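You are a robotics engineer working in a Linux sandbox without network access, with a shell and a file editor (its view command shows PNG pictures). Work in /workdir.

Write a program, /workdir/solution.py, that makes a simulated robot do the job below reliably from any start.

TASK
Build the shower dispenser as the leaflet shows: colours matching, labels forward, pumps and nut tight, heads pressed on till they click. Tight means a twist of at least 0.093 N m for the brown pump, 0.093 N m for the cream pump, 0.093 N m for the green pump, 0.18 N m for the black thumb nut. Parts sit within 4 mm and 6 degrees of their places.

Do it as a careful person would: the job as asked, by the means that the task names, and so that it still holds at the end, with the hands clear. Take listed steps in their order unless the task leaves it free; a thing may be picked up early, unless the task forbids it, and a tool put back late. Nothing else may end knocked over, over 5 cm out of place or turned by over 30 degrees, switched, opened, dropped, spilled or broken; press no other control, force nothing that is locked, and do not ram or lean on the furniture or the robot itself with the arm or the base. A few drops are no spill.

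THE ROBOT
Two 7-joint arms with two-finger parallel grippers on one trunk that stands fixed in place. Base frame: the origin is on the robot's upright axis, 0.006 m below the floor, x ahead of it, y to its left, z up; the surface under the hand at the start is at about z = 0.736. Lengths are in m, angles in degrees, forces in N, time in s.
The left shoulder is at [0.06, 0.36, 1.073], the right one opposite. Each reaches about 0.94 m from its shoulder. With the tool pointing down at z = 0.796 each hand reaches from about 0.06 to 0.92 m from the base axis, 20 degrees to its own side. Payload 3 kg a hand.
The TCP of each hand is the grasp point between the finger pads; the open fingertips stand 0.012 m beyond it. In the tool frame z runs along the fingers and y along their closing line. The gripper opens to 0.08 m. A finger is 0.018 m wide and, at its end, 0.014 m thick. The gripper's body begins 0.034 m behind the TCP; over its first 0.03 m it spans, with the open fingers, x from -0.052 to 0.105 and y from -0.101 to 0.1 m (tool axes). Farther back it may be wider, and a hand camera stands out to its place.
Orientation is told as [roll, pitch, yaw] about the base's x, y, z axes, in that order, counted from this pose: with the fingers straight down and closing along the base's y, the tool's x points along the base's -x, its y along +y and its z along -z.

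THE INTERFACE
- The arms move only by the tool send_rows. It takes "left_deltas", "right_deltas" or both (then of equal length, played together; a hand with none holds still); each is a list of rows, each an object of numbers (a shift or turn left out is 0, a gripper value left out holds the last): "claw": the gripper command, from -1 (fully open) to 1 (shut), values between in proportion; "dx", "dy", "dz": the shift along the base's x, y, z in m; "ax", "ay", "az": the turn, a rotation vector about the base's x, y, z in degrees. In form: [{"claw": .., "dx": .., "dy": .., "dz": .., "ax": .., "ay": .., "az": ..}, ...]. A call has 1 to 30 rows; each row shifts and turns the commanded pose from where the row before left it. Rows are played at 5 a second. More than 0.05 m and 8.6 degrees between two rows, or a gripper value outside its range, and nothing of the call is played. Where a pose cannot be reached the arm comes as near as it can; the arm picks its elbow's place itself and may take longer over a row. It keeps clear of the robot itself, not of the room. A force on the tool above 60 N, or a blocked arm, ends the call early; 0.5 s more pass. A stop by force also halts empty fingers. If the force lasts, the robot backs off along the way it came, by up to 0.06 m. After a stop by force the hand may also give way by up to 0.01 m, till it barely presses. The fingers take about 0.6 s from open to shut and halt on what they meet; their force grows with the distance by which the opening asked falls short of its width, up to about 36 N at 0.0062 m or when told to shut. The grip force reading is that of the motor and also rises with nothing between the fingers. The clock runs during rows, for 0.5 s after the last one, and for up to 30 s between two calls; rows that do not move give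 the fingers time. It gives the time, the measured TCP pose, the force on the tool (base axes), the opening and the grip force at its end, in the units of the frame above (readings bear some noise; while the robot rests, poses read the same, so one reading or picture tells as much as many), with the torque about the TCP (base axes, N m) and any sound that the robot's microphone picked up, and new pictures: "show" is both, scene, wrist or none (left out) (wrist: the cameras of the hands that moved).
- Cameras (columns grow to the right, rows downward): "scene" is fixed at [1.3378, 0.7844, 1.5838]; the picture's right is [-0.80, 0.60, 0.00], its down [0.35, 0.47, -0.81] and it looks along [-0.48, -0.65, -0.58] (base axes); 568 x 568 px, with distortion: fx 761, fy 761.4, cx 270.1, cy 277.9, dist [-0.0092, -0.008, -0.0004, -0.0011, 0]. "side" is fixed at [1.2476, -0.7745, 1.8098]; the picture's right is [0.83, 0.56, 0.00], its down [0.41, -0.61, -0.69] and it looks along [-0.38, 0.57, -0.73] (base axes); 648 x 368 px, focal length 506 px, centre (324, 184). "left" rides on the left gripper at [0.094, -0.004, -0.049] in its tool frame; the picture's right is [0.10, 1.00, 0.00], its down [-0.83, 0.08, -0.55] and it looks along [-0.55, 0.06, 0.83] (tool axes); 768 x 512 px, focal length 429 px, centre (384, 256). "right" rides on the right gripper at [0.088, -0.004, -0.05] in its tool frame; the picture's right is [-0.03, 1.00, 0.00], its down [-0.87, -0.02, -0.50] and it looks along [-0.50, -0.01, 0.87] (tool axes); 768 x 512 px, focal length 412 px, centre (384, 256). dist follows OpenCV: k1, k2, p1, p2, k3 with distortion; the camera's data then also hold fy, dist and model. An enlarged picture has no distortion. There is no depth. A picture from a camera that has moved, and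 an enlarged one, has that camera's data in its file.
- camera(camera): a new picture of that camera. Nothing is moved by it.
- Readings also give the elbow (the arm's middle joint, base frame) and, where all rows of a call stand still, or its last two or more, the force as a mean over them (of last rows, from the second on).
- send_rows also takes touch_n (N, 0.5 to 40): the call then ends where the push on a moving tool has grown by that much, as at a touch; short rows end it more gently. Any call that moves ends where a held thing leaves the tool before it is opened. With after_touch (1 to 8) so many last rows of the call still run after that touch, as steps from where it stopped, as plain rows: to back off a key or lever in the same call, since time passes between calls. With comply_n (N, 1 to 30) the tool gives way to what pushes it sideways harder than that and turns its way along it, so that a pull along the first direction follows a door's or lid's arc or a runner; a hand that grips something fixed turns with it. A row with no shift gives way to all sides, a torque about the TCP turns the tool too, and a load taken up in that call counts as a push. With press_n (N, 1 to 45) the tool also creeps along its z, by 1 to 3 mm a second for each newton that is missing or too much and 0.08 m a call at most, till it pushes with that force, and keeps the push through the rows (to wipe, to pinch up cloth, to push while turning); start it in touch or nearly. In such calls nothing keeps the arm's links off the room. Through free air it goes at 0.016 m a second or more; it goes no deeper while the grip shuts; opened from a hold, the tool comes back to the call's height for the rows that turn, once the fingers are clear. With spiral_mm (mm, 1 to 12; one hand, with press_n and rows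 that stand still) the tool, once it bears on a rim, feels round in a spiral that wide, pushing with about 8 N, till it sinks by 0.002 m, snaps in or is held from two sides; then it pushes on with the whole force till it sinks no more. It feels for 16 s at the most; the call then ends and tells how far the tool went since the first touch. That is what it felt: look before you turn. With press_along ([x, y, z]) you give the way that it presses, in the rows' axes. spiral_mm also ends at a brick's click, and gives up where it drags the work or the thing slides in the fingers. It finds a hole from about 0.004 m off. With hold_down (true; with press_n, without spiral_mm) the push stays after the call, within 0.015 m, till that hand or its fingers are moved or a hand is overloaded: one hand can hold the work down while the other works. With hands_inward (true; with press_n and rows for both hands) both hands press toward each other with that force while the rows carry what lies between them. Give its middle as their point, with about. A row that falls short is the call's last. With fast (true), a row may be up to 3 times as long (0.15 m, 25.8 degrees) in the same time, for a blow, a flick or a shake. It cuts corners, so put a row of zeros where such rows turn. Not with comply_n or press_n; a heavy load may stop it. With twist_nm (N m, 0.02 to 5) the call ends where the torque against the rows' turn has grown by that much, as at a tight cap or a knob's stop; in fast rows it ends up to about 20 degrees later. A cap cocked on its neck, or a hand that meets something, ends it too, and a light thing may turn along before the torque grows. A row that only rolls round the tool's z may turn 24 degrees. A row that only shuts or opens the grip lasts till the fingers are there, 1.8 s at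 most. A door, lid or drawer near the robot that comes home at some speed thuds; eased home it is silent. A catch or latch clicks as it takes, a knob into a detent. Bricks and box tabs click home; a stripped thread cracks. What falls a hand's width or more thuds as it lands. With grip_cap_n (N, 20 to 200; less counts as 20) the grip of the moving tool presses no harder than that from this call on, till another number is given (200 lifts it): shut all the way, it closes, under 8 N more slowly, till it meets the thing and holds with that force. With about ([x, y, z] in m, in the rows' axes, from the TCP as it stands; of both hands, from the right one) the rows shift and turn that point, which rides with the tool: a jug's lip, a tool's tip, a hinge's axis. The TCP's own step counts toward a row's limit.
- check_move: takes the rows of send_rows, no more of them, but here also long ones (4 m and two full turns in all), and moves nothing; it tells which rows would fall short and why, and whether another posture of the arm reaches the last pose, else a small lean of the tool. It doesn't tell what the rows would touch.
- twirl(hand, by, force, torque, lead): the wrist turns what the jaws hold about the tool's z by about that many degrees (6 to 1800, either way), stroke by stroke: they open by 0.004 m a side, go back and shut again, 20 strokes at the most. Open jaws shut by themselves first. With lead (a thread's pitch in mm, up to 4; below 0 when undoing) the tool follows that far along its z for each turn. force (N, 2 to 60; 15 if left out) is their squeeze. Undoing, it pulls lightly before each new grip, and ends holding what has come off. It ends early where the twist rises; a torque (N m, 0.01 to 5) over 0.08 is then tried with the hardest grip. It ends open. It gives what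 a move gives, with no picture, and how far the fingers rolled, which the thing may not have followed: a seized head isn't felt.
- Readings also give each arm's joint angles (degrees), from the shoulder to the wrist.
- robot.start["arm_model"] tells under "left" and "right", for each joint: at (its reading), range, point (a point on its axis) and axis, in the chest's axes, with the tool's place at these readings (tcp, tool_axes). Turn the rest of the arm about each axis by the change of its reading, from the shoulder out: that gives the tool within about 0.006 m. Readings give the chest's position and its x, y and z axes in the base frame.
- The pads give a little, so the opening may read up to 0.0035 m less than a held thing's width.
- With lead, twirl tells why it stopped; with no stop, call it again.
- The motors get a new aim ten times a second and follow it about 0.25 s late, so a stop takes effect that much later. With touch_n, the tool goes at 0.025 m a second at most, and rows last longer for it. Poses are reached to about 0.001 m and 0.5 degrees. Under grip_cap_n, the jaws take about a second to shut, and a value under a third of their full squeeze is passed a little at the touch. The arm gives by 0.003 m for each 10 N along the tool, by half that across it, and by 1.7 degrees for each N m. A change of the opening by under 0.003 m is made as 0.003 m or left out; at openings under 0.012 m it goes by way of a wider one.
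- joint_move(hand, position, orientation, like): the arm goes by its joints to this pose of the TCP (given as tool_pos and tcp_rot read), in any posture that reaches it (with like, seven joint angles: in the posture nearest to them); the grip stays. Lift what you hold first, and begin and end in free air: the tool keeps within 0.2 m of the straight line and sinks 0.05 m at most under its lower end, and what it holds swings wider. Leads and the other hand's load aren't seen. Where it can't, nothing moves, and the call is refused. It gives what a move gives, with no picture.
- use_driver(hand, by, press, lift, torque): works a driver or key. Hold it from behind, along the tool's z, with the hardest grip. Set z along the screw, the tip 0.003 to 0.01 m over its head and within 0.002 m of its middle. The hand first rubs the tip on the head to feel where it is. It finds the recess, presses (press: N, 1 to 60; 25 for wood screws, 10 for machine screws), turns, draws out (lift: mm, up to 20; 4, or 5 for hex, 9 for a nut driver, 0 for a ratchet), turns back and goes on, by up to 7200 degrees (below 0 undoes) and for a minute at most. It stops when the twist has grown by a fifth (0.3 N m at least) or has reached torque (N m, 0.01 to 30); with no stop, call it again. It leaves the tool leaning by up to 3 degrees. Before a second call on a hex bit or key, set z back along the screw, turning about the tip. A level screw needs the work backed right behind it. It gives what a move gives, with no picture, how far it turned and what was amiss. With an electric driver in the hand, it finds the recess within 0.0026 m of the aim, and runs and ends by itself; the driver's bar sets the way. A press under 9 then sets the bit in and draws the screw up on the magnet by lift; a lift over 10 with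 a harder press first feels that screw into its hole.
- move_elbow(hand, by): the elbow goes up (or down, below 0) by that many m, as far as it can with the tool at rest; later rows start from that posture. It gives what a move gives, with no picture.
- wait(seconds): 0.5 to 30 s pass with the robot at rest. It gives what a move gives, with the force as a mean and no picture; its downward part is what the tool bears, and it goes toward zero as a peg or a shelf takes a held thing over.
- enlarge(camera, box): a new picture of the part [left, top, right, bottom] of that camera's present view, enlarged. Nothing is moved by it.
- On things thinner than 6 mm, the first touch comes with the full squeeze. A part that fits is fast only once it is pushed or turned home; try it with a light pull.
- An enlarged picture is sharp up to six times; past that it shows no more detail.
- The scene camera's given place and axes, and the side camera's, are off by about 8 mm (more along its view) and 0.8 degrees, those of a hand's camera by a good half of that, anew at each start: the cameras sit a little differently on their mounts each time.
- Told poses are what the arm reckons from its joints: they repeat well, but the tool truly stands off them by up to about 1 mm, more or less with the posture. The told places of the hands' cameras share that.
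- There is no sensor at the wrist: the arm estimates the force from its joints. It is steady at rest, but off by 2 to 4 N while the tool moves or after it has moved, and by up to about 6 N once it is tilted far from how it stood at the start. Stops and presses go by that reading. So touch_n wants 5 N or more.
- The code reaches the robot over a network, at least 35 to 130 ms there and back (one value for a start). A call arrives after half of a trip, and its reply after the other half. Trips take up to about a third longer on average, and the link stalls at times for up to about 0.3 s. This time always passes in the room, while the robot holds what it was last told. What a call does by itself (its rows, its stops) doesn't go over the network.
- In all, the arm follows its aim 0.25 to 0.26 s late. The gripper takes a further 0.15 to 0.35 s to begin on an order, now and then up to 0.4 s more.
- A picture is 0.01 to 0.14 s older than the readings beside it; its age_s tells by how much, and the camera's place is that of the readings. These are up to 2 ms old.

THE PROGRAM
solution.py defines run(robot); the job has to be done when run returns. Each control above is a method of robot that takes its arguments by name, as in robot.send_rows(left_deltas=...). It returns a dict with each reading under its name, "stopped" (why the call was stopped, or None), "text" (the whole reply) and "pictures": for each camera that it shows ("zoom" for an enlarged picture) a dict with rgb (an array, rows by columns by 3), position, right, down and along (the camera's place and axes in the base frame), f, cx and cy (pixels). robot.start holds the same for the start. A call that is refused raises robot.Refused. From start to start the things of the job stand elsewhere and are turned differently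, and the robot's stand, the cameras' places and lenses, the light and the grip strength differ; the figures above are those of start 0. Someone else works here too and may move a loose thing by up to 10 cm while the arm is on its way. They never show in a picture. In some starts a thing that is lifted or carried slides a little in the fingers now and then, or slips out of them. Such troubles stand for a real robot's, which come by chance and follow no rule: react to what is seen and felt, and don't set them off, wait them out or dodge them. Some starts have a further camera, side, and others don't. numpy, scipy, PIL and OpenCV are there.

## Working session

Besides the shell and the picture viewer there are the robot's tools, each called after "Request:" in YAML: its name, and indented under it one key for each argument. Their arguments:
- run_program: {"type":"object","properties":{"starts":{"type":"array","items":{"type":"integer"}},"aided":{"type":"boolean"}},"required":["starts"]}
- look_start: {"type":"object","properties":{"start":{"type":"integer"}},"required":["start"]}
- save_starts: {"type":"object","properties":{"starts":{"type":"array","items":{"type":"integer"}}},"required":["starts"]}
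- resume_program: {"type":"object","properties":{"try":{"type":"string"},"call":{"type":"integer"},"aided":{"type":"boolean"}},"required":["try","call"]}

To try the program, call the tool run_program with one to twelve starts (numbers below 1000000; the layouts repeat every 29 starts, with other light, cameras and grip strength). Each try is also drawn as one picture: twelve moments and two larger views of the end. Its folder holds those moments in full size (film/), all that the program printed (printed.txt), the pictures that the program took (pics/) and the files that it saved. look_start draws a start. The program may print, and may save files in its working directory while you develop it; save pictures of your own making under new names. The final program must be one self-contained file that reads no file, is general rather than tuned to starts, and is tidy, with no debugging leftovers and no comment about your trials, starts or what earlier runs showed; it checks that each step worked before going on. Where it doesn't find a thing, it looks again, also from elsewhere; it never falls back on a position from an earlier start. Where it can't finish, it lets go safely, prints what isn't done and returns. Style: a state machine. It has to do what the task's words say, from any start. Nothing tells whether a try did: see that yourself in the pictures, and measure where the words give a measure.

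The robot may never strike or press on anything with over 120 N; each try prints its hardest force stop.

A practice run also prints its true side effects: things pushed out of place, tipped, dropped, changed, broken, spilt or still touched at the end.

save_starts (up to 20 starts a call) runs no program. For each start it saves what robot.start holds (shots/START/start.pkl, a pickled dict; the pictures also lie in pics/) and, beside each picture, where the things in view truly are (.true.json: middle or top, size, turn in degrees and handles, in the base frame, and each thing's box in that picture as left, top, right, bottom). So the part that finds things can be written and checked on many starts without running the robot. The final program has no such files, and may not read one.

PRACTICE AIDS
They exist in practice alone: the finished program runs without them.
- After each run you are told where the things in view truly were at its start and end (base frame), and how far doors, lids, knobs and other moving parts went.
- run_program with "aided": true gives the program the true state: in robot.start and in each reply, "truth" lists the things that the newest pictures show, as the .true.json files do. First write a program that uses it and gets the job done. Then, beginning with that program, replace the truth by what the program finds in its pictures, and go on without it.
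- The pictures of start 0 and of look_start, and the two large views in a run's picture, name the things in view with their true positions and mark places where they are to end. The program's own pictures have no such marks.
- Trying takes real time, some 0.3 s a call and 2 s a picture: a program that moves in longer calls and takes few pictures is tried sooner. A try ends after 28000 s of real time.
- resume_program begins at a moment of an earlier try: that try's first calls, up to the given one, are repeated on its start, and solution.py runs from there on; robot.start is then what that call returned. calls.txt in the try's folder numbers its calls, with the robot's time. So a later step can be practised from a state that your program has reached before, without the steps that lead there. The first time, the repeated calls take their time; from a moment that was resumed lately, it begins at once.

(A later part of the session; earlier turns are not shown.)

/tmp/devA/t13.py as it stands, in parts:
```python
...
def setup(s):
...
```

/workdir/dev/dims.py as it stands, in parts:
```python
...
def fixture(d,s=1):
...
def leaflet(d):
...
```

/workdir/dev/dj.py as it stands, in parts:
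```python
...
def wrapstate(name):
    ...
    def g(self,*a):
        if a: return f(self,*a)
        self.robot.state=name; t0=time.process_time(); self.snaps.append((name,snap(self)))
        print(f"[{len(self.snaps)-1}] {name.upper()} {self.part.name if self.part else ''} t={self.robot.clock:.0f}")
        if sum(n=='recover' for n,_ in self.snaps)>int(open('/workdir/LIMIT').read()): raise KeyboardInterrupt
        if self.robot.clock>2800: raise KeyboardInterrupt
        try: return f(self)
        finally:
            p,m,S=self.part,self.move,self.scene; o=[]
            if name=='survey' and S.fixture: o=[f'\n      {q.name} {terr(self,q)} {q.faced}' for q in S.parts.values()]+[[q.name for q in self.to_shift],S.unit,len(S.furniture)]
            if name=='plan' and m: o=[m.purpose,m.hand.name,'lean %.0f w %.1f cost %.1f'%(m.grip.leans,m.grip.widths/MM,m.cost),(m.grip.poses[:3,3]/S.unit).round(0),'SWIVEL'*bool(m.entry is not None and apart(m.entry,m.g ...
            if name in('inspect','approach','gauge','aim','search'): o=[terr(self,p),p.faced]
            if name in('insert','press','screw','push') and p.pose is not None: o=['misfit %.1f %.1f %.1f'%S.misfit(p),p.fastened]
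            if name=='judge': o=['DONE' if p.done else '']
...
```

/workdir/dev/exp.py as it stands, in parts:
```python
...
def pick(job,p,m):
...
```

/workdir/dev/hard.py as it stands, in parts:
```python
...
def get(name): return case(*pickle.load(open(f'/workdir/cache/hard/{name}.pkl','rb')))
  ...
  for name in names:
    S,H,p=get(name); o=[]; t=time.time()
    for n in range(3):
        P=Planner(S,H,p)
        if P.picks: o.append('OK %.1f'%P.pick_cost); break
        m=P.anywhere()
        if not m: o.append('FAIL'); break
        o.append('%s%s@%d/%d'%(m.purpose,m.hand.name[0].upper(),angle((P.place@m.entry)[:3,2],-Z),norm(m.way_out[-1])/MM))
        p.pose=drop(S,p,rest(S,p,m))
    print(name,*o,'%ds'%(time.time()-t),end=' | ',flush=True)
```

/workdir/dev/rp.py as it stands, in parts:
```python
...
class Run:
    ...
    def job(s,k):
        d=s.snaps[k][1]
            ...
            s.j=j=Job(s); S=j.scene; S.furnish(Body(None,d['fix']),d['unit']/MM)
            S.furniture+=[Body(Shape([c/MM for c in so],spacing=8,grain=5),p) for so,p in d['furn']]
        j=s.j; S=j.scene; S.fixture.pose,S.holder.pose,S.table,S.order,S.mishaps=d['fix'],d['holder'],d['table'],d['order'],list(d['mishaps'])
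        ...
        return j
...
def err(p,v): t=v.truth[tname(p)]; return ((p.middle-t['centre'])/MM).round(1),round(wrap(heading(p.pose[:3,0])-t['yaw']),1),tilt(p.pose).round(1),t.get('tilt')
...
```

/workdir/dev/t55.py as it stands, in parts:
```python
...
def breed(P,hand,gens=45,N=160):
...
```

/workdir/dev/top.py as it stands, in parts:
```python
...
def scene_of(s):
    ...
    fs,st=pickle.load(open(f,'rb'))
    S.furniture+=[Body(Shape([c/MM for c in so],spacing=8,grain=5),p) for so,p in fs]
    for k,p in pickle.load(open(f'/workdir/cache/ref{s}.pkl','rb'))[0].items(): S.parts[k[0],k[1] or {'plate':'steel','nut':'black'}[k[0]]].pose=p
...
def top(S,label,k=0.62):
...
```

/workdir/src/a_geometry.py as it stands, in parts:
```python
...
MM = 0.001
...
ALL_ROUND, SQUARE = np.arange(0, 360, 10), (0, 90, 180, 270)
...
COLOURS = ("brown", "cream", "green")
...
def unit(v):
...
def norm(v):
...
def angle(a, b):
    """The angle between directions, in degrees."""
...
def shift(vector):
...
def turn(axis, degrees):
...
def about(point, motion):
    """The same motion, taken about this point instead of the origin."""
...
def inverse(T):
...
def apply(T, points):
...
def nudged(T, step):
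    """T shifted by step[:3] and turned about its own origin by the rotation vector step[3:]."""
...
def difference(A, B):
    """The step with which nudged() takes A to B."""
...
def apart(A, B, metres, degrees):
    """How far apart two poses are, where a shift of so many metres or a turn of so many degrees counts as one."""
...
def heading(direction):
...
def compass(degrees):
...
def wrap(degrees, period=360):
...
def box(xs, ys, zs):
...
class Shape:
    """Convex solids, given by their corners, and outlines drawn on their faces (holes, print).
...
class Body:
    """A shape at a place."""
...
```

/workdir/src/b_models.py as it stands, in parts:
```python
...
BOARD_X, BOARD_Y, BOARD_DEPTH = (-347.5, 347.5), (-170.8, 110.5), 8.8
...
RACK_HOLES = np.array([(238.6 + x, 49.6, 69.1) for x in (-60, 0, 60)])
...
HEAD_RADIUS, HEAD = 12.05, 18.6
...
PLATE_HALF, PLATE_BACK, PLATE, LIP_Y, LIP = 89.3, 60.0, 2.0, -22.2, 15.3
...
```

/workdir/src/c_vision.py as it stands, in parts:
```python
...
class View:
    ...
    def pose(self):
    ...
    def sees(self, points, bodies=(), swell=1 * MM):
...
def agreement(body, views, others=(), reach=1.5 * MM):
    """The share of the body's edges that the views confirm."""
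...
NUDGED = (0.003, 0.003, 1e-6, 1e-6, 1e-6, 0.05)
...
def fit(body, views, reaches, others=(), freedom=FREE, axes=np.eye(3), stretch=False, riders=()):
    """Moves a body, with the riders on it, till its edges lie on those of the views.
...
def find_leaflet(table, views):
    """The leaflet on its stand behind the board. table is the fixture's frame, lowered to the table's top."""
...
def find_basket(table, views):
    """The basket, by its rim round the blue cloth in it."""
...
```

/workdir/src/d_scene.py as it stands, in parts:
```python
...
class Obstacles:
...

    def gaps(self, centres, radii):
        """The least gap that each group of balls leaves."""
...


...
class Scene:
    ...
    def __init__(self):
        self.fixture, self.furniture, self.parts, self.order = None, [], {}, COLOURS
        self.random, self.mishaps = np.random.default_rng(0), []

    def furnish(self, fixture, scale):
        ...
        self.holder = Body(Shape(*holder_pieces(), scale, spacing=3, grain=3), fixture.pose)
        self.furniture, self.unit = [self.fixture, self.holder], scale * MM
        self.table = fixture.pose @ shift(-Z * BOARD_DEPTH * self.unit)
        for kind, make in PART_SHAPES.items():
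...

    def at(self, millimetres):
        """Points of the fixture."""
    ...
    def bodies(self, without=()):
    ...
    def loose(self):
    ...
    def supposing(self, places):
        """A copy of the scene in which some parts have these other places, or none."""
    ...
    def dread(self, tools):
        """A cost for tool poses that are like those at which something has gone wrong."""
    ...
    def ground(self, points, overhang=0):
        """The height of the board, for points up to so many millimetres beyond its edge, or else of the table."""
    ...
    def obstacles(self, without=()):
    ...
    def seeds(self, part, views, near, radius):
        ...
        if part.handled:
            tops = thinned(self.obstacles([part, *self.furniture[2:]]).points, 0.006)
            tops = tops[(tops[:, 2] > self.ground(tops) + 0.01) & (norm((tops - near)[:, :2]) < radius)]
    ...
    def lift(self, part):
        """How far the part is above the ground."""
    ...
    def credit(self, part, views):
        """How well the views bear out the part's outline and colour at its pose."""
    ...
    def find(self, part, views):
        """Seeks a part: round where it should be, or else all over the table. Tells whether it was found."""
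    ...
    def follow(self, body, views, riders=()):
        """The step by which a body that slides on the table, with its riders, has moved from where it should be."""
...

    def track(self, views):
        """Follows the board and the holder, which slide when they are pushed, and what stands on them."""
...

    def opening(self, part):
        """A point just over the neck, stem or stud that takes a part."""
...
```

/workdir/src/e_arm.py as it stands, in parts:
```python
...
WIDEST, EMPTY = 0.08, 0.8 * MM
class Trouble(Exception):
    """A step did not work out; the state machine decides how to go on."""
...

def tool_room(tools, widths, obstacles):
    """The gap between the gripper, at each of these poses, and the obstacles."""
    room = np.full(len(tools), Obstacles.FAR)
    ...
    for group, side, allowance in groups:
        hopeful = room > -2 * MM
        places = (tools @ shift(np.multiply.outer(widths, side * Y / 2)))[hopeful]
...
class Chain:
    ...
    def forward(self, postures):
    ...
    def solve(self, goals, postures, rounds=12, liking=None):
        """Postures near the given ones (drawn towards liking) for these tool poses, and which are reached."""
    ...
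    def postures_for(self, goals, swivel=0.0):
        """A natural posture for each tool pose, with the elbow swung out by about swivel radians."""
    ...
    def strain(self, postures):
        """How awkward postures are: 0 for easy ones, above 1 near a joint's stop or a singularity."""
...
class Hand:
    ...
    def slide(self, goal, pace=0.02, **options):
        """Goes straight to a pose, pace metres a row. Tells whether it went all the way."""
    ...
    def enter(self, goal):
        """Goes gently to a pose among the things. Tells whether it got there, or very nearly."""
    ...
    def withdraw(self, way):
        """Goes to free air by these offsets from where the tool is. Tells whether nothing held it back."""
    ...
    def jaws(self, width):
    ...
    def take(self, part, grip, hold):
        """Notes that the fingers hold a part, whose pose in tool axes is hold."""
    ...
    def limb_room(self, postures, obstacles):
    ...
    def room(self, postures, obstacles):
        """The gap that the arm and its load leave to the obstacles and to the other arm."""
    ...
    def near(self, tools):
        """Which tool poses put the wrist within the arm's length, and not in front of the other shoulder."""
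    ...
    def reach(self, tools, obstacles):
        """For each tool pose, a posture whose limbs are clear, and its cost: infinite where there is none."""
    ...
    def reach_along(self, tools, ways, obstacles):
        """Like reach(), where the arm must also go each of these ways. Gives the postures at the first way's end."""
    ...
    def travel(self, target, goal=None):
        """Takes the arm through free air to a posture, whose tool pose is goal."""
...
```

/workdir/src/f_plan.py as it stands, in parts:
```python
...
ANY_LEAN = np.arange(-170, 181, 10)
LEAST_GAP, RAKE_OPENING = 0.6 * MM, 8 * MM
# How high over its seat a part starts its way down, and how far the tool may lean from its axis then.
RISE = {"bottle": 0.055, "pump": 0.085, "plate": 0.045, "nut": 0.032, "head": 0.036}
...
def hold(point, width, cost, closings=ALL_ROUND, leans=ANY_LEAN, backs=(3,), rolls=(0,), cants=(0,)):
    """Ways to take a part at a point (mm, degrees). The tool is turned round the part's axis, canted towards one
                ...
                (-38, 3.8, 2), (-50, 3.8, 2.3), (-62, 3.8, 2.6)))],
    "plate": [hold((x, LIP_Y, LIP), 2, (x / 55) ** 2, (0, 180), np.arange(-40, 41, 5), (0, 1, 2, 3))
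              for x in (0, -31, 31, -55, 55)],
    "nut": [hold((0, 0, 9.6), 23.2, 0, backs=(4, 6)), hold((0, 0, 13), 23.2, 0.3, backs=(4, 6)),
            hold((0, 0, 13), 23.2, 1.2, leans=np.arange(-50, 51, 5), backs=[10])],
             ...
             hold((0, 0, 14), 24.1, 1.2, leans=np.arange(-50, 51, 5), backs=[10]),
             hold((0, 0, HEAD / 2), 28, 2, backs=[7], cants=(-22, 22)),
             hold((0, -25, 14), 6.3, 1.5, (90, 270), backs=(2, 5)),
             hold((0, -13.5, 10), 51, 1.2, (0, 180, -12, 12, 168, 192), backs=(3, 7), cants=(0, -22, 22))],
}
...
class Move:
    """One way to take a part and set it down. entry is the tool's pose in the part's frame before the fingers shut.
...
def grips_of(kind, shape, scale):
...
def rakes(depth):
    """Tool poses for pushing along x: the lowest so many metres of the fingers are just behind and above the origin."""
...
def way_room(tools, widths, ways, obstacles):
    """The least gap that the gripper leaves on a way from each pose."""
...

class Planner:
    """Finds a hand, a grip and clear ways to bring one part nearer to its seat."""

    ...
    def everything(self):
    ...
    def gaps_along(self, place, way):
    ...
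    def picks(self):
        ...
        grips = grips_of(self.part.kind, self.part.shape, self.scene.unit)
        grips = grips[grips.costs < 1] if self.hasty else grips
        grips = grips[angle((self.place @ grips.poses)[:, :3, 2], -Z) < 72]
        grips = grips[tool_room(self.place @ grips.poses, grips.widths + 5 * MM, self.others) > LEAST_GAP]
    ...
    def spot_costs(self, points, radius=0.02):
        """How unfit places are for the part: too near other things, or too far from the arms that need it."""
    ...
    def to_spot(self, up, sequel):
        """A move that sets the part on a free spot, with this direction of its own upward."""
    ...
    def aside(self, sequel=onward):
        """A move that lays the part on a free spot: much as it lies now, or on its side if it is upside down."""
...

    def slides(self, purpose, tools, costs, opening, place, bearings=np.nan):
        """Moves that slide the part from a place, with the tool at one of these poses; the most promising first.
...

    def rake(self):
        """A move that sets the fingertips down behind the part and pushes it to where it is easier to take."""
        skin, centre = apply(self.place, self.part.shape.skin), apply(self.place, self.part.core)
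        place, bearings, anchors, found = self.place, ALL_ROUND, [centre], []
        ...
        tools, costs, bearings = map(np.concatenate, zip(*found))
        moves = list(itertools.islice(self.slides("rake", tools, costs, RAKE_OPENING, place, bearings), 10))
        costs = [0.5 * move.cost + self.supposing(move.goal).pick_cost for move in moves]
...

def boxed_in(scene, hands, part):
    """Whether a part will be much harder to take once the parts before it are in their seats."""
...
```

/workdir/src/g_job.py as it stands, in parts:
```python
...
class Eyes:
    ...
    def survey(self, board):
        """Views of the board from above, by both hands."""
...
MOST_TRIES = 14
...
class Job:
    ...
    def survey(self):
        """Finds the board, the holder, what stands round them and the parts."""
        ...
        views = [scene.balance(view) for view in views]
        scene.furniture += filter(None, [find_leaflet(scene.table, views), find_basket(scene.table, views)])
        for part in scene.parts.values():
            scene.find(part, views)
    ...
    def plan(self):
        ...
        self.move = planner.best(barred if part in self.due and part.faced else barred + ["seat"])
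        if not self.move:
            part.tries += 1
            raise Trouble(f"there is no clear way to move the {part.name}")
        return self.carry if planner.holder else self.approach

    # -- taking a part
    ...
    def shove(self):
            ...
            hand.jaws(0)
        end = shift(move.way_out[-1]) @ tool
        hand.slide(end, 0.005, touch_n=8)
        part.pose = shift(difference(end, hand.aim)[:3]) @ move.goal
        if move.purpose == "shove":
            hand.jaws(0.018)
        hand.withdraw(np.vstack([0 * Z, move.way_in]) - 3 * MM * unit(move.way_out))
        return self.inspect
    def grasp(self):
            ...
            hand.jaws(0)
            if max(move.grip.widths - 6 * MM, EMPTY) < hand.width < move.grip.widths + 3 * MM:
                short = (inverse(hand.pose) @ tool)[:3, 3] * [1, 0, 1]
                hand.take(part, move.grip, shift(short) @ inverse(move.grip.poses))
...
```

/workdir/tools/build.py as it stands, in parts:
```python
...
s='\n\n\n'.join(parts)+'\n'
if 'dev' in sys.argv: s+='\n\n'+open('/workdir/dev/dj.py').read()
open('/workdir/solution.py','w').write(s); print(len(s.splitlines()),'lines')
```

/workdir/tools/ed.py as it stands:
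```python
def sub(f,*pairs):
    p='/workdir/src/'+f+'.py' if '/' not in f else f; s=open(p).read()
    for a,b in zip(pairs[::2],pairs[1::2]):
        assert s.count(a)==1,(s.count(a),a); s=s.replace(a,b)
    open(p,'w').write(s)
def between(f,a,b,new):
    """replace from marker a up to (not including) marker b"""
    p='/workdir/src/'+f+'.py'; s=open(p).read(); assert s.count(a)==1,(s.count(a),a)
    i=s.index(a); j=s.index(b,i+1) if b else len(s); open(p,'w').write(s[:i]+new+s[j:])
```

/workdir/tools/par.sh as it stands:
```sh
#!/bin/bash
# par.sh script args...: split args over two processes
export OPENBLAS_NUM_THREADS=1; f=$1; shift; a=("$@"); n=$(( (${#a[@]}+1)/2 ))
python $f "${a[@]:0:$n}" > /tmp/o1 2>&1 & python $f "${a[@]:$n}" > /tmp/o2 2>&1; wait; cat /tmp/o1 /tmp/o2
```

```bash
cd /workdir/dev; cat > t56.py <<'E'
from t55 import *
for s,key in ((6,('nut','black')),(5,('head','cream'))):
    S,H=setup(s); p=S.parts[key]; lf=S.furniture[2]; T=lf.pose; h=H[1]; ch=h.chain
    for a in (-1,None,0,45,90,135,180):
        lf.pose=T if a==-1 else shift([0,0,-1])@T if a is None else T@shift(0.036*compass(a))
        P=Planner(S,H,p); print(s,a,len(P.picks),breed(P,h),breed(P,h,80,300))
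E
OPENBLAS_NUM_THREADS=1 python t56.py; ls /workdir/shots/5/pics /workdir/shots/6/pics | head -20
```

```text
6 -1 0 r gap -7.6 lean 38 w 24 g44 r gap -6.7 lean 41 w 24 g79
6 None 8 r gap 2.0 lean 37 w 24 g2 r gap 2.0 lean 42 w 24 g2
6 0 0 r gap -5.7 lean 46 w 24 g44 r gap -5.0 lean 48 w 24 g79
6 45 0 r gap 2.0 lean 34 w 24 g15 r gap 2.0 lean 34 w 24 g16
6 90 0 r gap 2.0 lean 35 w 24 g12 r gap 2.0 lean 34 w 24 g13
6 135 0 r gap 2.0 lean 38 w 24 g15 r gap 2.0 lean 35 w 24 g15
6 180 0 r gap -7.6 lean 38 w 24 g44 r gap -6.7 lean 38 w 24 g79
5 -1 0 r gap -3.9 lean 14 w 25 g44 r gap -3.2 lean 20 w 25 g79
5 None 0 r gap -3.9 lean 14 w 25 g44 r gap -5.3 lean 14 w 53 g79
5 0 0 r gap -3.8 lean 18 w 25 g44 r gap -8.4 lean 16 w 53 g79
5 45 0 r gap -4.1 lean 15 w 25 g44 r gap -4.1 lean 16 w 25 g79
5 90 0 r gap -2.3 lean 14 w 25 g44 r gap -6.4 lean 10 w 53 g79
5 135 0 r gap -5.7 lean 12 w 53 g44 r gap -4.8 lean 23 w 53 g79
5 180 0 r gap -5.2 lean 11 w 53 g44 r gap -1.3 lean 16 w 25 g79
/workdir/shots/5/pics:
000_left.json
000_left.png
000_left.true.json
000_right.json
000_right.png
000_right.true.json
000_scene.json
000_scene.png
000_scene.true.json
000_side.json
000_side.png
000_side.true.json

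/workdir/shots/6/pics:
000_left.json
000_left.png
000_left.true.json
000_right.json
000_right.png
```

```bash
cd /workdir; rm -rf src_old; cp -r src src_old; cd tools; cat > /tmp/e1.py <<'E'
from ed import *
sub('e_arm','''def tool_room(tools, widths, obstacles):
    """The gap between the gripper, at each of these poses, and the obstacles."""''','''def tool_room(tools, widths, obstacles, least=-2 * MM):
    """The gap between the gripper, at each of these poses, and the obstacles; exact down to least."""''',
'hopeful = room > -2 * MM','hopeful = room > least')
sub('f_plan','''             hold((0, 0, HEAD / 2), 28, 2, backs=[7], cants=(-22, 22)),
''','''             hold((0, 0, HEAD / 2), 28, 2, backs=[7], cants=(-22, 22)),
             hold((0, 0, HEAD / 2), 29, 3.5, backs=[4], cants=(-45, 45, -68, 68)),
''',
'''def boxed_in(''','''class Coaxer(Planner):
    """A planner for a part that no plain grip fits. It bends grips, ways out and postures at random,
    and keeps what gains room. Its picks leave a gap of at least least_gap."""

    GIVE, least_gap = np.array([6 * MM, 3 * MM, 2 * MM, 0.35, 0.15, 0.35]), LEAST_GAP

    def bent(self, hand, grips, genes):
        """The moves that rows of genes stand for, and the gaps that they leave. A row holds the grip's bend (6),
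        the fingers' spare opening (1), the slant of the way (3) and the posture (7), which is mended in place."""
        chain, (bends, spare, slants) = hand.chain, np.split(genes[:, :10].clip(-1, 1, genes[:, :10]), (6, 7), 1)
        entries = grips.poses @ nudged(shift(MM * Z), bends * self.GIVE)
        tools, openings = self.place @ entries, grips.widths + (11 + 7 * spare[:, 0]) * MM
        ways, postures = 0.06 * unit(0.3 * Z - tools[:, :3, 2] + slants), genes[:, 10:]
        skin = apply(self.place, self.part.shape.skin[::len(self.part.shape.skin) // 60])
        gaps = [0.02 * ways[:, 2] / 0.06]
        for share in (0, 0.15, 0.4, 0.7, 1):
            moved = shift(share * ways) @ tools
            gaps.append(tool_room(moved, openings, self.everything, -0.02) - 3 * MM * share)
            if share > 0:
                gaps.append(self.others.gaps(skin + share * ways[:, None], 2 * MM * share))
            if share in (0, 1):
                postures = chain.solve(moved, postures, 5)[0]
                genes[:, 10:] = genes[:, 10:] if share else postures
                gaps += [hand.limb_room(postures, self.others) - MM, (1.5 - chain.strain(postures).clip(0, 4)) * 4 * MM,
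                         3 * MM - 4 * apart(chain.forward(postures), moved, 1, 300)]
        return (entries, openings, ways[:, None], postures), np.transpose(gaps)

    def bred(self, hand, grips):
        """The picks of one hand. Each grip is improved on its own, and the worse ones are given up by and by."""
        def faults():
            shortfall = (2.5 * MM - self.bent(hand, grips[lines], genes)[1]).clip(0)
            return (shortfall.max(1) + 0.3 * norm(shortfall)) / MM + 0.4 * norm(genes[:, :6]) + 0.3 * grips.costs[lines]

        random, lines = self.scene.random, np.arange(len(grips.costs))
        postures = hand.chain.postures_for(self.place @ grips.poses, random.normal(0, 0.7, len(lines)))[0]
        genes = np.c_[np.zeros((len(lines), 10)), postures]
        for count in np.geomspace(200, 5, 60).astype(int):
            order = np.argsort(faults())
            best = order[np.sort(np.unique(lines[order], return_index=True)[1])][:count]
            lines, genes = (np.resize(values[best], (len(best) + 200, *values.shape[1:])) for values in (lines, genes))
            genes[len(best):] += (random.normal(size=(200, 17)) * np.repeat([1, 0.3], [10, 7])
                                  * np.exp(random.uniform(-3.3, -0.5, (200, 1))))
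        grips = grips[lines[:len(best)]]
        moves, gaps = self.bent(hand, grips, genes[:len(best)])
        return [Move(hand, grips[k], 6 + grips.costs[k] - gap / MM, posture, entry, opening, way, way)
                for k, (gap, entry, opening, way, posture) in enumerate(zip(gaps.min(1), *moves)) if gap > self.least_gap]

    @cached_property
    def picks(self):
        grips = grips_of(self.part.kind, self.part.shape, self.scene.unit)
        grips = grips[angle((self.place @ grips.poses)[:, :3, 2], -Z) < 75]
        grips = replace(grips, costs=grips.costs + 3 * self.scene.dread(self.place @ grips.poses))
        grips = grips[tool_room(self.place @ grips.poses, grips.widths, self.others, -0.02) > -0.02]
        within = [(hand, grips[hand.near(self.place @ grips.poses)]) for hand in self.hands]
        return sorted((pick for hand, near in within if len(near.costs) for pick in self.bred(hand, near)),
                      key=lambda pick: pick.cost)


def boxed_in(''')
E
PYTHONPATH=. python /tmp/e1.py; cd ../dev; cat > t57.py <<'E'
from hard import *
Coaxer.least_gap=-1
for name in sys.argv[1:]:
    S,H,p=get(name)
    if name[0]=='L': S,H=setup(int(name[1])); p=S.parts[p.kind,p.colour]
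    P=Coaxer(S,H,p); t=time.time(); gap=lambda m:6+m.grip.costs-m.cost
    m=max(P.picks,key=gap,default=None)
    print(name,m and '%s %.1f@%d w%d n%d'%(m.hand.name[0],gap(m),angle((P.place@m.entry)[:3,2],-Z),m.grip.widths/MM,sum(gap(m)>0.6 for m in P.picks)),'%ds'%(time.time()-t),end=' | ',flush=True)
E
timeout 570 ../tools/par.sh t57.py $(cat ../cache/N)
```

```text
10che l 2.6@33 w6 n2 22s | 10spl l -7.8@34 w2 n0 12s | 11che l 2.8@51 w25 n5 36s | 12bhe l -1.8@44 w50 n0 35s | 12che r 2.8@19 w23 n10 39s | 13spl r 2.7@39 w1 n5 11s | 17bnu l -10.0@45 w23 n0 9s | 20che l -276.3@43 w50 n0 9s | 20ghe l 2.7@37 w24 n5 27s | 21bpu l -3.0@0 w30 n0 36s | 22che l -0.8@13 w24 n0 41s | 24bhe l 2.8@19 w6 n10 41s | 27ghe l 1.8@31 w25 n5 36s | 28bhe l 2.9@45 w23 n5 39s | 3ghe r 2.6@20 w25 n5 20s | 4che l -24.8@44 w24 n0 14s | 4ghe r 1.0@16 w24 n1 50s | 5cbo l 2.9@30 w47 n5 10s | 5che r -2.9@9 w53 n0 20s | 6bnu r -38.8@42 w24 n0 11s | 6ghe r 2.6@19 w6 n4 26s | 7che l -83.3@52 w50 n0 33s | 7spl None 0s | 9bhe r -37.2@35 w6 n0 26s | 9che l 2.7@35 w24 n9 30s | L5che r -4.1@21 w25 n0 15s | L6bnu r -10.6@42 w24 n0 31s | R1spl r -26.2@31 w1 n0 7s | R8ghe r -4.5@48 w30 n0 34s | 
```

```bash
cd /workdir/tools; cat > /tmp/e1.py <<'E'
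from ed import *
sub('f_plan','''29, 3.5, backs=[4], cants''','''29, 3.5, backs=(5, 9), cants''',
'''        gaps = [0.02 * ways[:, 2] / 0.06]
''','''        gaps, others, everything = [ways[:, 2] / 3], self.others.close_by(), self.everything.close_by()
''','tool_room(moved, openings, self.everything, -0.02)','tool_room(moved, openings, everything, -0.02)',
'gaps.append(self.others.gaps(skin','gaps.append(others.gaps(skin','hand.limb_room(postures, self.others) - MM','hand.limb_room(postures, others) - MM')
sub('d_scene','''    def gaps(self, centres, radii):''','''    def close_by(self):
        """The same obstacles, quicker to ask since gaps are told only up to a few millimetres."""
        other = copy.copy(self)
        other.FAR = 6 * MM
        return other

    def gaps(self, centres, radii):''')
E
PYTHONPATH=. python /tmp/e1.py; cd ../dev; cat > t58.py <<'E'
from hard import *
import cProfile,pstats
Coaxer.least_gap=-1
_b=Coaxer.bent
def bent(self,hand,grips,genes):
    r=_b(self,hand,grips,genes)
    if len(genes)<8: k=r[1].min(1).argmax(); print(hand.name,grips.widths[k].round(4),(r[1][k]/MM).round(1),genes[k,:10].round(1),np.degrees(genes[k,10:]).round())
    return r
Coaxer.bent=bent
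for name in sys.argv[1:]:
    S,H,p=get(name)
    if name[0]=='L': S,H=setup(int(name[1])); p=S.parts[p.kind,p.colour]
    P=Coaxer(S,H[1:] if name[0] in 'LR' else H[:1],p); t=time.time(); P.picks; print(name,time.time()-t)
E
../tools/par.sh t58.py R8ghe L5che L6bnu 17bnu
```

```text
right 0.0307 [11.1 -1.7  5.   5.6  3.   0.   5.   4.8  6.   3.9  6.   3.   6.   5.
  5.6  3. ] [ 0.2  0.1 -0.5 -0.1  0.3  0.9  0.  -0.2 -0.4 -0.2] [ -28.   54.   38.  111. -142.   46.  -66.]
R8ghe 14.92262887954712
right 0.0253 [16.9 -3.8  5.  -1.5  3.  -2.3  6.   0.8  6.   3.9  6.   3.   6.   5.
  1.6  2.8] [ 1.   0.9  0.   0.1 -0.3  0.5 -0.2  0.3 -0.6  0.4] [  -7.   87.   46.   38.  -29.   54. -203.]
L5che 9.55230975151062
right 0.0247 [ 18.5   2.9 -10.4   1.3   3.    5.4   6.    4.8   6.    3.9   6.    3.
   6.    3.4   4.5   2.8] [-1.  -1.  -1.   0.1  0.3  0.   0.7 -0.2  0.2  0.8] [   3.   83.   27.   51.  -12.   13. -203.]
L6bnu 8.19295859336853
left 0.0238 [  5.4   1.4  -2.  -10.   -6.6  -0.2   2.1   4.8   5.7   3.9   6.    3.
   6.    5.    0.9   2.9] [-1.  -0.  -1.  -0.  -0.5 -0.  -1.  -0.   0.9 -0.6] [  11.   95.   22.   27.   -3.   16. -206.]
17bnu 5.901190519332886
```

```bash
cd /workdir/tools; cat > /tmp/e1.py <<'E'
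from ed import *
sub('d_scene','''        self.fixture, self.furniture, self.parts, self.order = None, [], {}, COLOURS
        self.random, self.mishaps = np.random.default_rng(0), []
''','''        self.fixture = self.holder = self.leaflet = self.basket = None
        self.parts, self.order = {}, COLOURS
        self.random, self.mishaps, self.eased = np.random.default_rng(0), [], []

    @property
    def furniture(self):
        return [body for body in (self.fixture, self.holder, self.leaflet, self.basket) if body]
''','''        self.furniture, self.unit = [self.fixture, self.holder], scale * MM
''','''        self.unit = scale * MM
''','[part, *self.furniture[2:]]','[part, self.leaflet, self.basket]')
between('d_scene','    def track(self, views):','    def opening(','''    def riders(self, body):
        """What stands on a piece of furniture and goes along when that slides."""
        built = [part for part in self.parts.values() if part.done]
        if body is not self.fixture:
            return built if body is self.holder else []
        lying = [part for part in self.loose() if self.lift(part) < 0.01]
        return [self.holder] + built + [part for part in lying if self.ground(part.centre) > self.table[2, 3]]

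    def track(self, views):
        """Follows the board and the holder, which slide when they are pushed."""
        self.fixture.move(self.follow(self.fixture, views), self.riders(self.fixture))
        self.holder.move(self.follow(self.holder, views, self.riders(self.holder)), self.riders(self.holder))

''')
sub('f_plan','''LEAST_GAP, RAKE_OPENING = 0.6 * MM, 8 * MM
''','''LEAST_GAP, GRAZE = 0.6 * MM, -3 * MM  # the gap that a move leaves, and the overlap that is risked as a last resort
RAKE_OPENING, STEP_IN = 8 * MM, np.array([0.04 * Z])
EASING = 0.037  # how far the leaflet or the board's end is slid where it is in the way
SLIDING_ONLY = 9  # the cost of a grip that would not bear the part
''','''    "plate": [hold((x, LIP_Y, LIP), 2, (x / 55) ** 2, (0, 180), np.arange(-40, 41, 5), (0, 1, 2, 3))
              for x in (0, -31, 31, -55, 55)],
''','''    "plate": [*(hold((x, LIP_Y, LIP), 2, (x / 55) ** 2, (0, 180), np.arange(-40, 41, 5), (0, 1, 2, 3))
                for x in (0, -31, 31, -55, 55)),
              *(hold((x, LIP_Y, LIP), 2, SLIDING_ONLY, (0, 180), np.arange(-45, 46, 5), (2, 6), cants=(0, -15, 15))
                for x in (-85, 85))],
''','''        grips = grips[grips.costs < 1] if self.hasty else grips
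''','''        grips = grips[grips.costs < (1 if self.hasty else SLIDING_ONLY)]
''','''        grips = grips[angle((self.place @ grips.poses)[:, :3, 2], -Z) < 75]
''','''        grips = grips[(angle((self.place @ grips.poses)[:, :3, 2], -Z) < 75) & (grips.costs < SLIDING_ONLY)]
''','''    and keeps what gains room. Its picks leave a gap of at least least_gap."""
''','''    and keeps what gains room."""
''','''        return [Move(hand, grips[k], 6 + grips.costs[k] - gap / MM, posture, entry, opening, way, way)
                for k, (gap, entry, opening, way, posture) in enumerate(zip(gaps.min(1), *moves)) if gap > self.least_gap]

    @cached_property
    def picks(self):
''','''        return [(gap, Move(hand, grips[k], 6 + grips.costs[k] - gap / MM, posture, entry, opening, way, way))
                for k, (gap, entry, opening, way, posture) in enumerate(zip(gaps.min(1), *moves))]

    @cached_property
    def brood(self):
''','''        return sorted((pick for hand, near in within if len(near.costs) for pick in self.bred(hand, near)),
                      key=lambda pick: pick.cost)
''','''        return [found for hand, near in within if len(near.costs) for found in self.bred(hand, near)]

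    def lift_out(self, least_gap):
        """A move that takes the part to a free spot, leaving at least this gap on the way."""
        self.picks = sorted((pick for gap, pick in self.brood if gap > least_gap), key=lambda pick: pick.cost)
        return self.anywhere()


def easing(scene, hands, part):
    """The leaflet or the board and a move that slides it a little, such that the part can then be taken; or None."""
    options = []
    if scene.leaflet:
        place, corners = scene.leaflet.pose, scene.leaflet.shape.corners
        face = (0.6 * corners[corners[:, 1].argmin()] + 0.4 * corners[corners[:, 2].argmax()]) * [0, 1, 1]
        options.append((scene.leaflet, apply(place, face), place[:3, 1], place @ shift(EASING * Y)))
    for side in (-1, 1):
        place, bar, pivot = scene.fixture.pose, *scene.at([RACK_HOLES[1] - [0, 21.5 * side, 11], [-160, -30, 0]])
        swivel = about(pivot, turn(Z, side * np.degrees(EASING / norm(bar - pivot))))
        options.append((scene.fixture, bar, side * place[:3, 1], swivel @ place))
    for planner, (body, point, direction, goal) in itertools.product((Planner, Coaxer), options):
        step, riders, way = difference(body.pose, goal), scene.riders(body), np.array([(EASING + 3 * MM) * direction])
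        tools = shift(point - 3 * MM * direction) @ turn(Z, heading(direction)) @ rakes(0.011)
        tools = tools[way_room(tools, RAKE_OPENING, STEP_IN, scene.obstacles()) > LEAST_GAP]
        move = stroke(hands, tools, angle(tools[:, :3, 2], -Z) / 60, RAKE_OPENING, way, scene.obstacles([body, *riders]))
        if move and body not in scene.eased:
            body.move(step, riders)
            helps = planner(scene, hands, part).pick_cost < np.inf
            body.move(-step, riders)
            if helps:
                return body, replace(move, goal=goal)
    return None
''','''    GIVE, least_gap = np.array([6 * MM, 3 * MM, 2 * MM, 0.35, 0.15, 0.35]), LEAST_GAP
''','''    GIVE = np.array([6 * MM, 3 * MM, 2 * MM, 0.35, 0.15, 0.35])
''','''    def lift_out(self, least_gap):
        """A move that takes the part to a free spot, leaving at least this gap on the way."""
        self.picks = sorted((pick for gap, pick in self.brood if gap > least_gap), key=lambda pick: pick.cost)
        return self.anywhere()
''','''    def leaving(self, least_gap):
        return sorted((pick for gap, pick in self.brood if gap > least_gap), key=lambda pick: pick.cost)

    @cached_property
    def picks(self):
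        return self.leaving(LEAST_GAP)

    def graze(self):
        """A move on which the hand may lightly touch what stands round the part."""
        self.picks = self.leaving(GRAZE)
        return self.to_room()
''','''class Planner:
''','''def stroke(hands, tools, costs, opening, way, obstacles):
    """The cheapest move that sets the tool down at one of these poses and takes it along a way; or None."""
    keep = np.flatnonzero(way_room(tools, opening, np.vstack([way, way[-1] + STEP_IN]), obstacles) > 1.5 * MM)
    keep, moves = keep[np.argsort(costs[keep])[:100]], []
    for hand in hands:
        above, strain = hand.reach_along(tools[keep], [STEP_IN, way], obstacles)
        moves += [Move(hand, None, cost, posture, tool, opening, STEP_IN, way)
                  for tool, cost, posture in zip(tools[keep], costs[keep] + strain, above) if cost < np.inf]
    return min(moves, key=lambda move: move.cost, default=None)


class Planner:
''')
between('f_plan','    def slides(self','    def rake(self','''    def slides(self, purpose, tools, costs, opening, place, bearings=np.nan, rise=0.0):
        """Moves that slide the part from a place, with the tool at one of these poses; the most promising first.
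        A pose with a bearing serves only for that direction."""
        able = np.any([hand.near(tools) for hand in self.hands], axis=0)
        able[able] = way_room(tools[able], opening, STEP_IN, self.everything) > LEAST_GAP
        able[able] = np.min([hand.reach(tools[able], self.others)[1] for hand in self.hands], axis=0) < np.inf
        costs, place = costs + self.scene.dread(tools), shift(rise * Z) @ place
        ends = np.concatenate([length * compass(ALL_ROUND) for length in (0.02, 0.03, 0.06, 0.1, 0.16)])
        ends = ends[np.argsort(3 * norm(ends) + self.spot_costs(apply(place, self.part.core) + ends))]
        while len(ends):
            end, ends = ends[0], ends[1:]
            keep = able & ~(np.abs(wrap(bearings - heading(end))) > 5)
            if not keep.any():
                continue
            gaps = self.gaps_along(place, end[None] + 0.3 * MM * Z)
            if gaps.min() < np.clip(gaps[0], -3 * MM, 0) - MM:
                continue
            move = stroke(self.hands, tools[keep], costs[keep], opening, np.array([0 * Z, end]) + rise * Z, self.others)
            if move:
                ends = ends[norm(ends - end) > 0.25 * norm(end)]
                yield replace(move, purpose=purpose, entry=inverse(self.place) @ move.entry, goal=shift(end) @ place)

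''')
sub('f_plan','''    def rake(self):
        """A move that sets the fingertips down behind the part and pushes it to where it is easier to take."""
''','''    @cached_property
    def pushes(self):
        """Moves that set the fingertips down behind the part and push it."""
''')
between('f_plan','''        moves = list(itertools.islice(self.slides("rake"''','class Coaxer','''        return list(itertools.islice(self.slides("rake", tools, costs, RAKE_OPENING, place, bearings), 10))

    def rake(self):
        """A move that pushes the part to where it can be taken."""
        costs = [0.5 * move.cost + self.supposing(move.goal).pick_cost for move in self.pushes]
        return self.pushes[np.argmin(costs)] if np.isfinite(costs).any() else None

    def nudge(self):
        """A move that at least pushes the part to a better place."""
        return next((move for move in self.pushes if self.gain(move) > 0.1), None)

    def shove(self):
        """A move that pinches an end of a lying pump, or of the plate's lip, and drags the part to where it can be
        lifted. The fingers may stand askew: the part then swivels as they shut."""
        grips = grips_of(self.part.kind, self.part.shape, self.scene.unit)
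        handles = {"pump": box([0], [0], (-50, 37)), "plate": box((-85, 85), [LIP_Y], [LIP])}.get(self.part.kind, ())
        sunk = self.scene.fixture.pose[2, 3] - apply(self.place, self.part.shape.corners)[:, 2].min()
        for yaw, handle in itertools.product((0, 15, -15, 30, -30, 45, -45), handles):
            pivot = apply(self.place, handle * self.scene.unit)
            place = about(pivot, turn(Z, yaw)) @ self.place
            tools = place @ grips.poses[grips.widths < 8 * MM]
            tools = tools[(norm(tools[:, :3, 3] - pivot) < 0.015) & (angle(tools[:, :3, 2], -Z) < 48)]
            moves = self.slides("shove", tools, angle(tools[:, :3, 2], -Z) / 40, 0.018 + 0.0006 * abs(yaw), place,
                                rise=sunk + 2 * MM if sunk > 3 * MM else 0)
            moves = list(itertools.islice(moves, 25))
            picks = [len(Planner(self.scene, self.hands, self.part, move.goal, self.others).picks) for move in moves]
            if any(picks):
                return moves[np.argmax(picks)]
        return None

    # -- choosing

    def gain(self, move):
        return np.subtract(*self.spot_costs(apply(np.array([self.place, move.goal]), self.part.core)))

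    def to_room(self):
        """A move that lays the part on a free spot, whether or not a next move is in sight from there."""
        return self.aside(bool) or self.to_spot(self.place[2, :3], bool)

    def anywhere(self):
        """Any move that takes the part to where there is more room, or nearer to the arms."""
        move = self.to_room()
        if self.holder or (move and self.gain(move) > 0.5):
            return move
        ways = [self.rake] if move else [self.shove, self.rake] if self.part.kind == "pump" else [self.rake, self.shove]
        return next(filter(None, (way() for way in ways)), move)

    def best(self, barred=()):
        """The move that brings the part nearest to its seat, leaving out some purposes; or None."""
        ways = {"seat": self.to_seat, "rack": self.to_stand, "aside": self.aside, "anywhere": self.anywhere}
        return next(filter(None, (way() for purpose, way in ways.items() if purpose not in barred)), None)


''')
sub('g_job','''        scene.furniture += filter(None, [find_leaflet(scene.table, views), find_basket(scene.table, views)])
''','''        scene.leaflet, scene.basket = find_leaflet(scene.table, views), find_basket(scene.table, views)
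''','''        if not self.move:
            part.tries += 1
            raise Trouble(f"there is no clear way to move the {part.name}")
        return self.carry if planner.holder else self.approach
''','''        if not planner.holder:
            return self.approach if self.move else self.contrive
        if not self.move:
            raise Trouble(f"there is no clear way to set the {part.name} down")
        return self.carry

    def contrive(self):
        """Works out how to get at a part that no plain move reaches."""
        coaxer = Coaxer(self.scene, self.hands, self.part)
        self.move = coaxer.to_room()
        if not self.move or self.part.tries > MOST_TRIES // 3:
            found = easing(self.scene, self.hands, self.part)
            if found:
                self.scene.eased.append(found[0])
                self.move = found[1]
                return self.ease
        self.move = self.move or coaxer.graze() or coaxer.nudge()
        if not self.move:
            self.part.tries += 2
            raise Trouble(f"there is no clear way to move the {self.part.name}")
        return self.approach

    def ease(self):
        """Slides the leaflet or the board a little with the fingertips, and sees where everything is then."""
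        scene, move, hand, body = self.scene, self.move, self.move.hand, self.scene.eased[-1]
        hand.jaws(move.opening)
        hand.travel(move.pick_posture, shift(move.way_in[-1]) @ move.entry)
        if hand.enter(move.entry):
            hand.slide(shift(move.way_out[-1]) @ move.entry, 0.004, touch_n=25)
            short = norm(move.way_out[-1] - difference(move.entry, hand.pose)[:3])
            body.move(max(1 - short / EASING, 0) * difference(body.pose, move.goal), scene.riders(body))
        hand.withdraw(np.vstack([0 * Z, move.way_in]) - 8 * MM * unit(move.way_out[-1]))
        views = self.eyes.survey(scene.fixture.pose @ shift(np.mean(BOARD_Y) * scene.unit * Y))
        scene.track(views)
        scene.leaflet = find_leaflet(scene.table, views) or scene.leaflet
        for part in scene.loose():
            scene.find(part, views)
        return self.choose
''','''        end = shift(move.way_out[-1]) @ tool
        hand.slide(end, 0.005, touch_n=8)
''','''        raised, end = shift(move.way_out) @ tool
        if hand.slide(raised, touch_n=15):
            hand.slide(end, 0.005, touch_n=8)
''','3 * MM * unit(move.way_out))','3 * MM * unit(move.way_out[-1]))',
'''            if max(move.grip.widths - 6 * MM, EMPTY) < hand.width < move.grip.widths + 3 * MM:
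''','''            may_swivel = part.kind == "head" and move.grip.costs >= 2
            if max(move.grip.widths - (15 if may_swivel else 6) * MM, EMPTY) < hand.width < move.grip.widths + 3 * MM:
''')
sub('/workdir/dev/rp.py',"S.furniture+=[Body(Shape([c/MM for c in so],spacing=8,grain=5),p) for so,p in d['furn']]","S.leaflet,S.basket,*_=[Body(Shape([c/MM for c in so],spacing=8,grain=5),p) for so,p in d['furn']]+[None]")
sub('/workdir/dev/top.py',"S.furniture+=[Body(Shape([c/MM for c in so],spacing=8,grain=5),p) for so,p in fs]","S.leaflet,S.basket,*_=[Body(Shape([c/MM for c in so],spacing=8,grain=5),p) for so,p in fs]+[None]")
sub('/workdir/dev/dj.py',"name=='plan' and m","name in('plan','contrive') and m")
sub('/workdir/dev/hard.py','''        if not m: o.append('FAIL'); break
''','''        if not m:
            C=Coaxer(S,H,p); m=C.to_room(); o+=['coax']*bool(m)
            if not m and (f:=easing(S,H,p)):
                b,m=f; S.eased.append(b); b.move(difference(b.pose,m.goal),S.riders(b)); o.append('ease%s%s@%d'%('Leaf' if b is S.leaflet else 'Board',m.hand.name[0].upper(),angle(m.entry[:3,2],-Z))); continue
            if not m: m=C.graze(); o+=['graze']*bool(m)
            m=m or C.nudge()
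        if not m: o.append('FAIL'); break
''','''o=[]; t=time.time()
''','''o=[]; t=time.time()
    if name[0]=='L': S,H=setup(int(name[1])); p=S.parts[p.kind,p.colour]
''')
E
PYTHONPATH=. python /tmp/e1.py; cd ../dev;  timeout 570 ../tools/par.sh hard.py L5che R1spl 10spl 7spl 13spl 6cpu 4che L6bnu R8ghe 1spl 17bnu 22che
```

```text
L5che easeBoardR@0 OK 2.1 15s | R1spl shoveR@42/160 OK 1.2 34s | 10spl shoveL@19/29 OK 3.1 53s | 7spl FAIL 12s | 13spl coax spotR@39/60 OK 0.5 18s | 6cpu shoveR@10/30 OK 2.3 19s | 4che FAIL 53s | L6bnu easeBoardL@0 OK 3.2 42s | R8ghe graze spotR@44/60 OK 1.4 58s | 1spl FAIL 7s | 17bnu FAIL 34s | 22che easeLeafL@11 coax spotR@19/60 OK 0.4 80s | 
```

```bash
cd /workdir/dev; cat > t59.py <<'E'
# approach checks in logged runs
from rp import *
for name in sys.argv[1:]:
    R=Run(name); o=[]
    for k,(st,sn) in enumerate(R.snaps):
        if st!='approach': continue
        vs=R.views(k); j=R.job(k); p=j.part; S=j.scene
        if not vs: continue
        v=vs[0]; others=S.bodies([p]); a=v.sees(apply(p.pose,p.shape.solids[0]),others).mean(); b=v.sees(apply(p.pose,p.shape.rough_skin),others).mean()
        e0=norm(err(p,v)[0]); fit(p,[v],(4,2.5,1.5,1),others,NUDGED); c=S.credit(p,[v]); e1=norm(err(p,v)[0])
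        if a<=0.6 or b<0.6 or c<0.7*p.clarity or p.kind=='plate': o.append('%d %s a%.1f b%.1f c%.2f ag%.2f e%.0f>%.0f;'%(k,p.colour[0]+p.kind[:2],a,b,c,agreement(p,[v],others),e0,e1))
    print(name,*o)
E
../tools/par.sh t59.py 032_start{1,4,8,9,14,15,16,17}; for r in 16 17 4; do echo == $r; python ../tools/lg.py 032_start$r -q | grep -B3 -A1 Trouble; done
```

```text
032_start1 5 spl a0.5 b0.7 c0.03 ag0.05 e66>65; 114 gpu a0.5 b0.5 c0.77 ag0.77 e1>1;
032_start4 5 spl a0.4 b0.3 c0.84 ag0.84 e1>1; 169 cpu a0.9 b0.9 c0.38 ag0.63 e1>1; 180 cpu a0.7 b0.6 c0.81 ag0.81 e1>1; 195 spl a0.4 b0.3 c0.84 ag0.84 e1>1; 206 spl a0.5 b0.4 c0.76 ag0.76 e1>1; 273 ghe a0.4 b0.8 c0.70 ag0.70 e1>1;
032_start8 99 spl a0.2 b0.2 c0.84 ag0.86 e1>1; 155 ghe a0.8 b0.8 c0.03 ag0.08 e60>61;
032_start9 5 cpu a0.6 b0.6 c0.81 ag0.81 e1>1; 113 spl a0.6 b0.4 c0.88 ag0.88 e0>1; 126 bnu a1.0 b0.9 c0.01 ag0.03 e86>85;
032_start14 5 spl a0.4 b0.7 c0.89 ag0.89 e1>0; 55 bpu a0.7 b0.6 c0.73 ag0.73 e1>2; 94 cpu a0.7 b0.6 c0.79 ag0.79 e1>1; 109 spl a0.2 b0.4 c0.93 ag0.93 e2>1; 175 ghe a0.0 b0.0 c0.00 ag0.00 e1>1;
032_start15 18 cbo a0.6 b0.5 c0.80 ag0.80 e1>0; 66 gpu a0.7 b0.6 c0.81 ag0.81 e1>0; 105 bpu a0.2 b0.3 c0.35 ag0.88 e1>1; 130 spl a0.5 b0.6 c0.90 ag0.90 e1>1;
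032_start16 18 che a0.5 b0.3 c0.73 ag0.73 e1>2; 129 spl a0.2 b0.2 c0.79 ag0.79 e2>2;
032_start17 64 cpu a0.7 b0.6 c0.79 ag0.79 e0>1; 78 gpu a0.0 b0.0 c0.32 ag0.81 e0>1; 97 gpu a0.7 b0.6 c0.54 ag0.73 e1>1; 111 spl a0.6 b0.3 c0.84 ag0.86 e1>0; 177 bhe a0.3 b0.2 c0.57 ag0.65 e1>1;
== 16
102 SCREW bpu misfit 1.0 1.6 0.0 cpu 0
108 PLAN gpu seat left lean 60 w 29.2 cost 3.1 [0. 2. 9.]
114 INSER gpu misfit 1.9 12.1 0.2 False pecks 7
114 Trouble: the green pump does not go into its place
117 PLAN gpu seat left lean 60 w 30.7 cost 2.8 [-0. 2. 10.]
== 17
23 INSER gbo misfit 0.5 0.6 0.2 False pecks 1
30 PLAN cbo seat right lean 20 w 22.2 cost 1.5 [ 1. -1. 95.]
36 INSER cbo misfit 1.3 9.8 0.1 False pecks 7
36 Trouble: the cream bottle does not go into its place
39 PLAN cbo seat right lean 19 w 22.6 cost 1.6 [ 2. -2. 99.]
--
69 INSER cpu misfit 0.7 6.5 0.2 False pecks 1
71 SCREW cpu misfit 1.2 1.9 0.0 cpu 0
77 PLAN gpu spot right lean 90 w 29.8 cost 3.6 [ 0. 19. 8.]
79 Trouble: the fingers did not get the green pump
85 PLAN gpu rack left lean 90 w 17.4 cost 5.8 [ 0. 19. 8.]
== 4
34 INSER gbo misfit 0.2 0.2 0.1 False pecks 1
41 PLAN cbo seat right lean 10 w 22.4 cost 0.9 [-0. 1. 95.]
47 INSER cbo misfit 0.9 42.8 0.3 False pecks 7
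47 Trouble: the cream bottle does not go into its place
50 PLAN cbo seat right lean 13 w 23.1 cost 1.6 [-0. 2. 93.]
53 INSER cbo misfit 2.2 10.0 0.1 False pecks 19
53 Trouble: the cream bottle does not go into its place
56 PLAN cbo spot right lean 16 w 23.1 cost 4.9 [-1. 2. 95.]
--
88 PLAN bbo spot right lean 70 w 46.7 cost 2.9 [-4. 0. 43.]
99 PLAN bbo seat right lean 0 w 22.4 cost 0.7 [ 0. 0. 96.]
103 #358 r joint   z 0.8944 F [-0.3, 0.4, -0.3] w 0.0 g 24.3 STOP stopped: the held thing left the tool |
103 Trouble: the brown bottle slipped out of the fingers
106 SEARC bbo tilt 0.0/0 err [-0. -0.4 0.1] yaw 0.3 False
```

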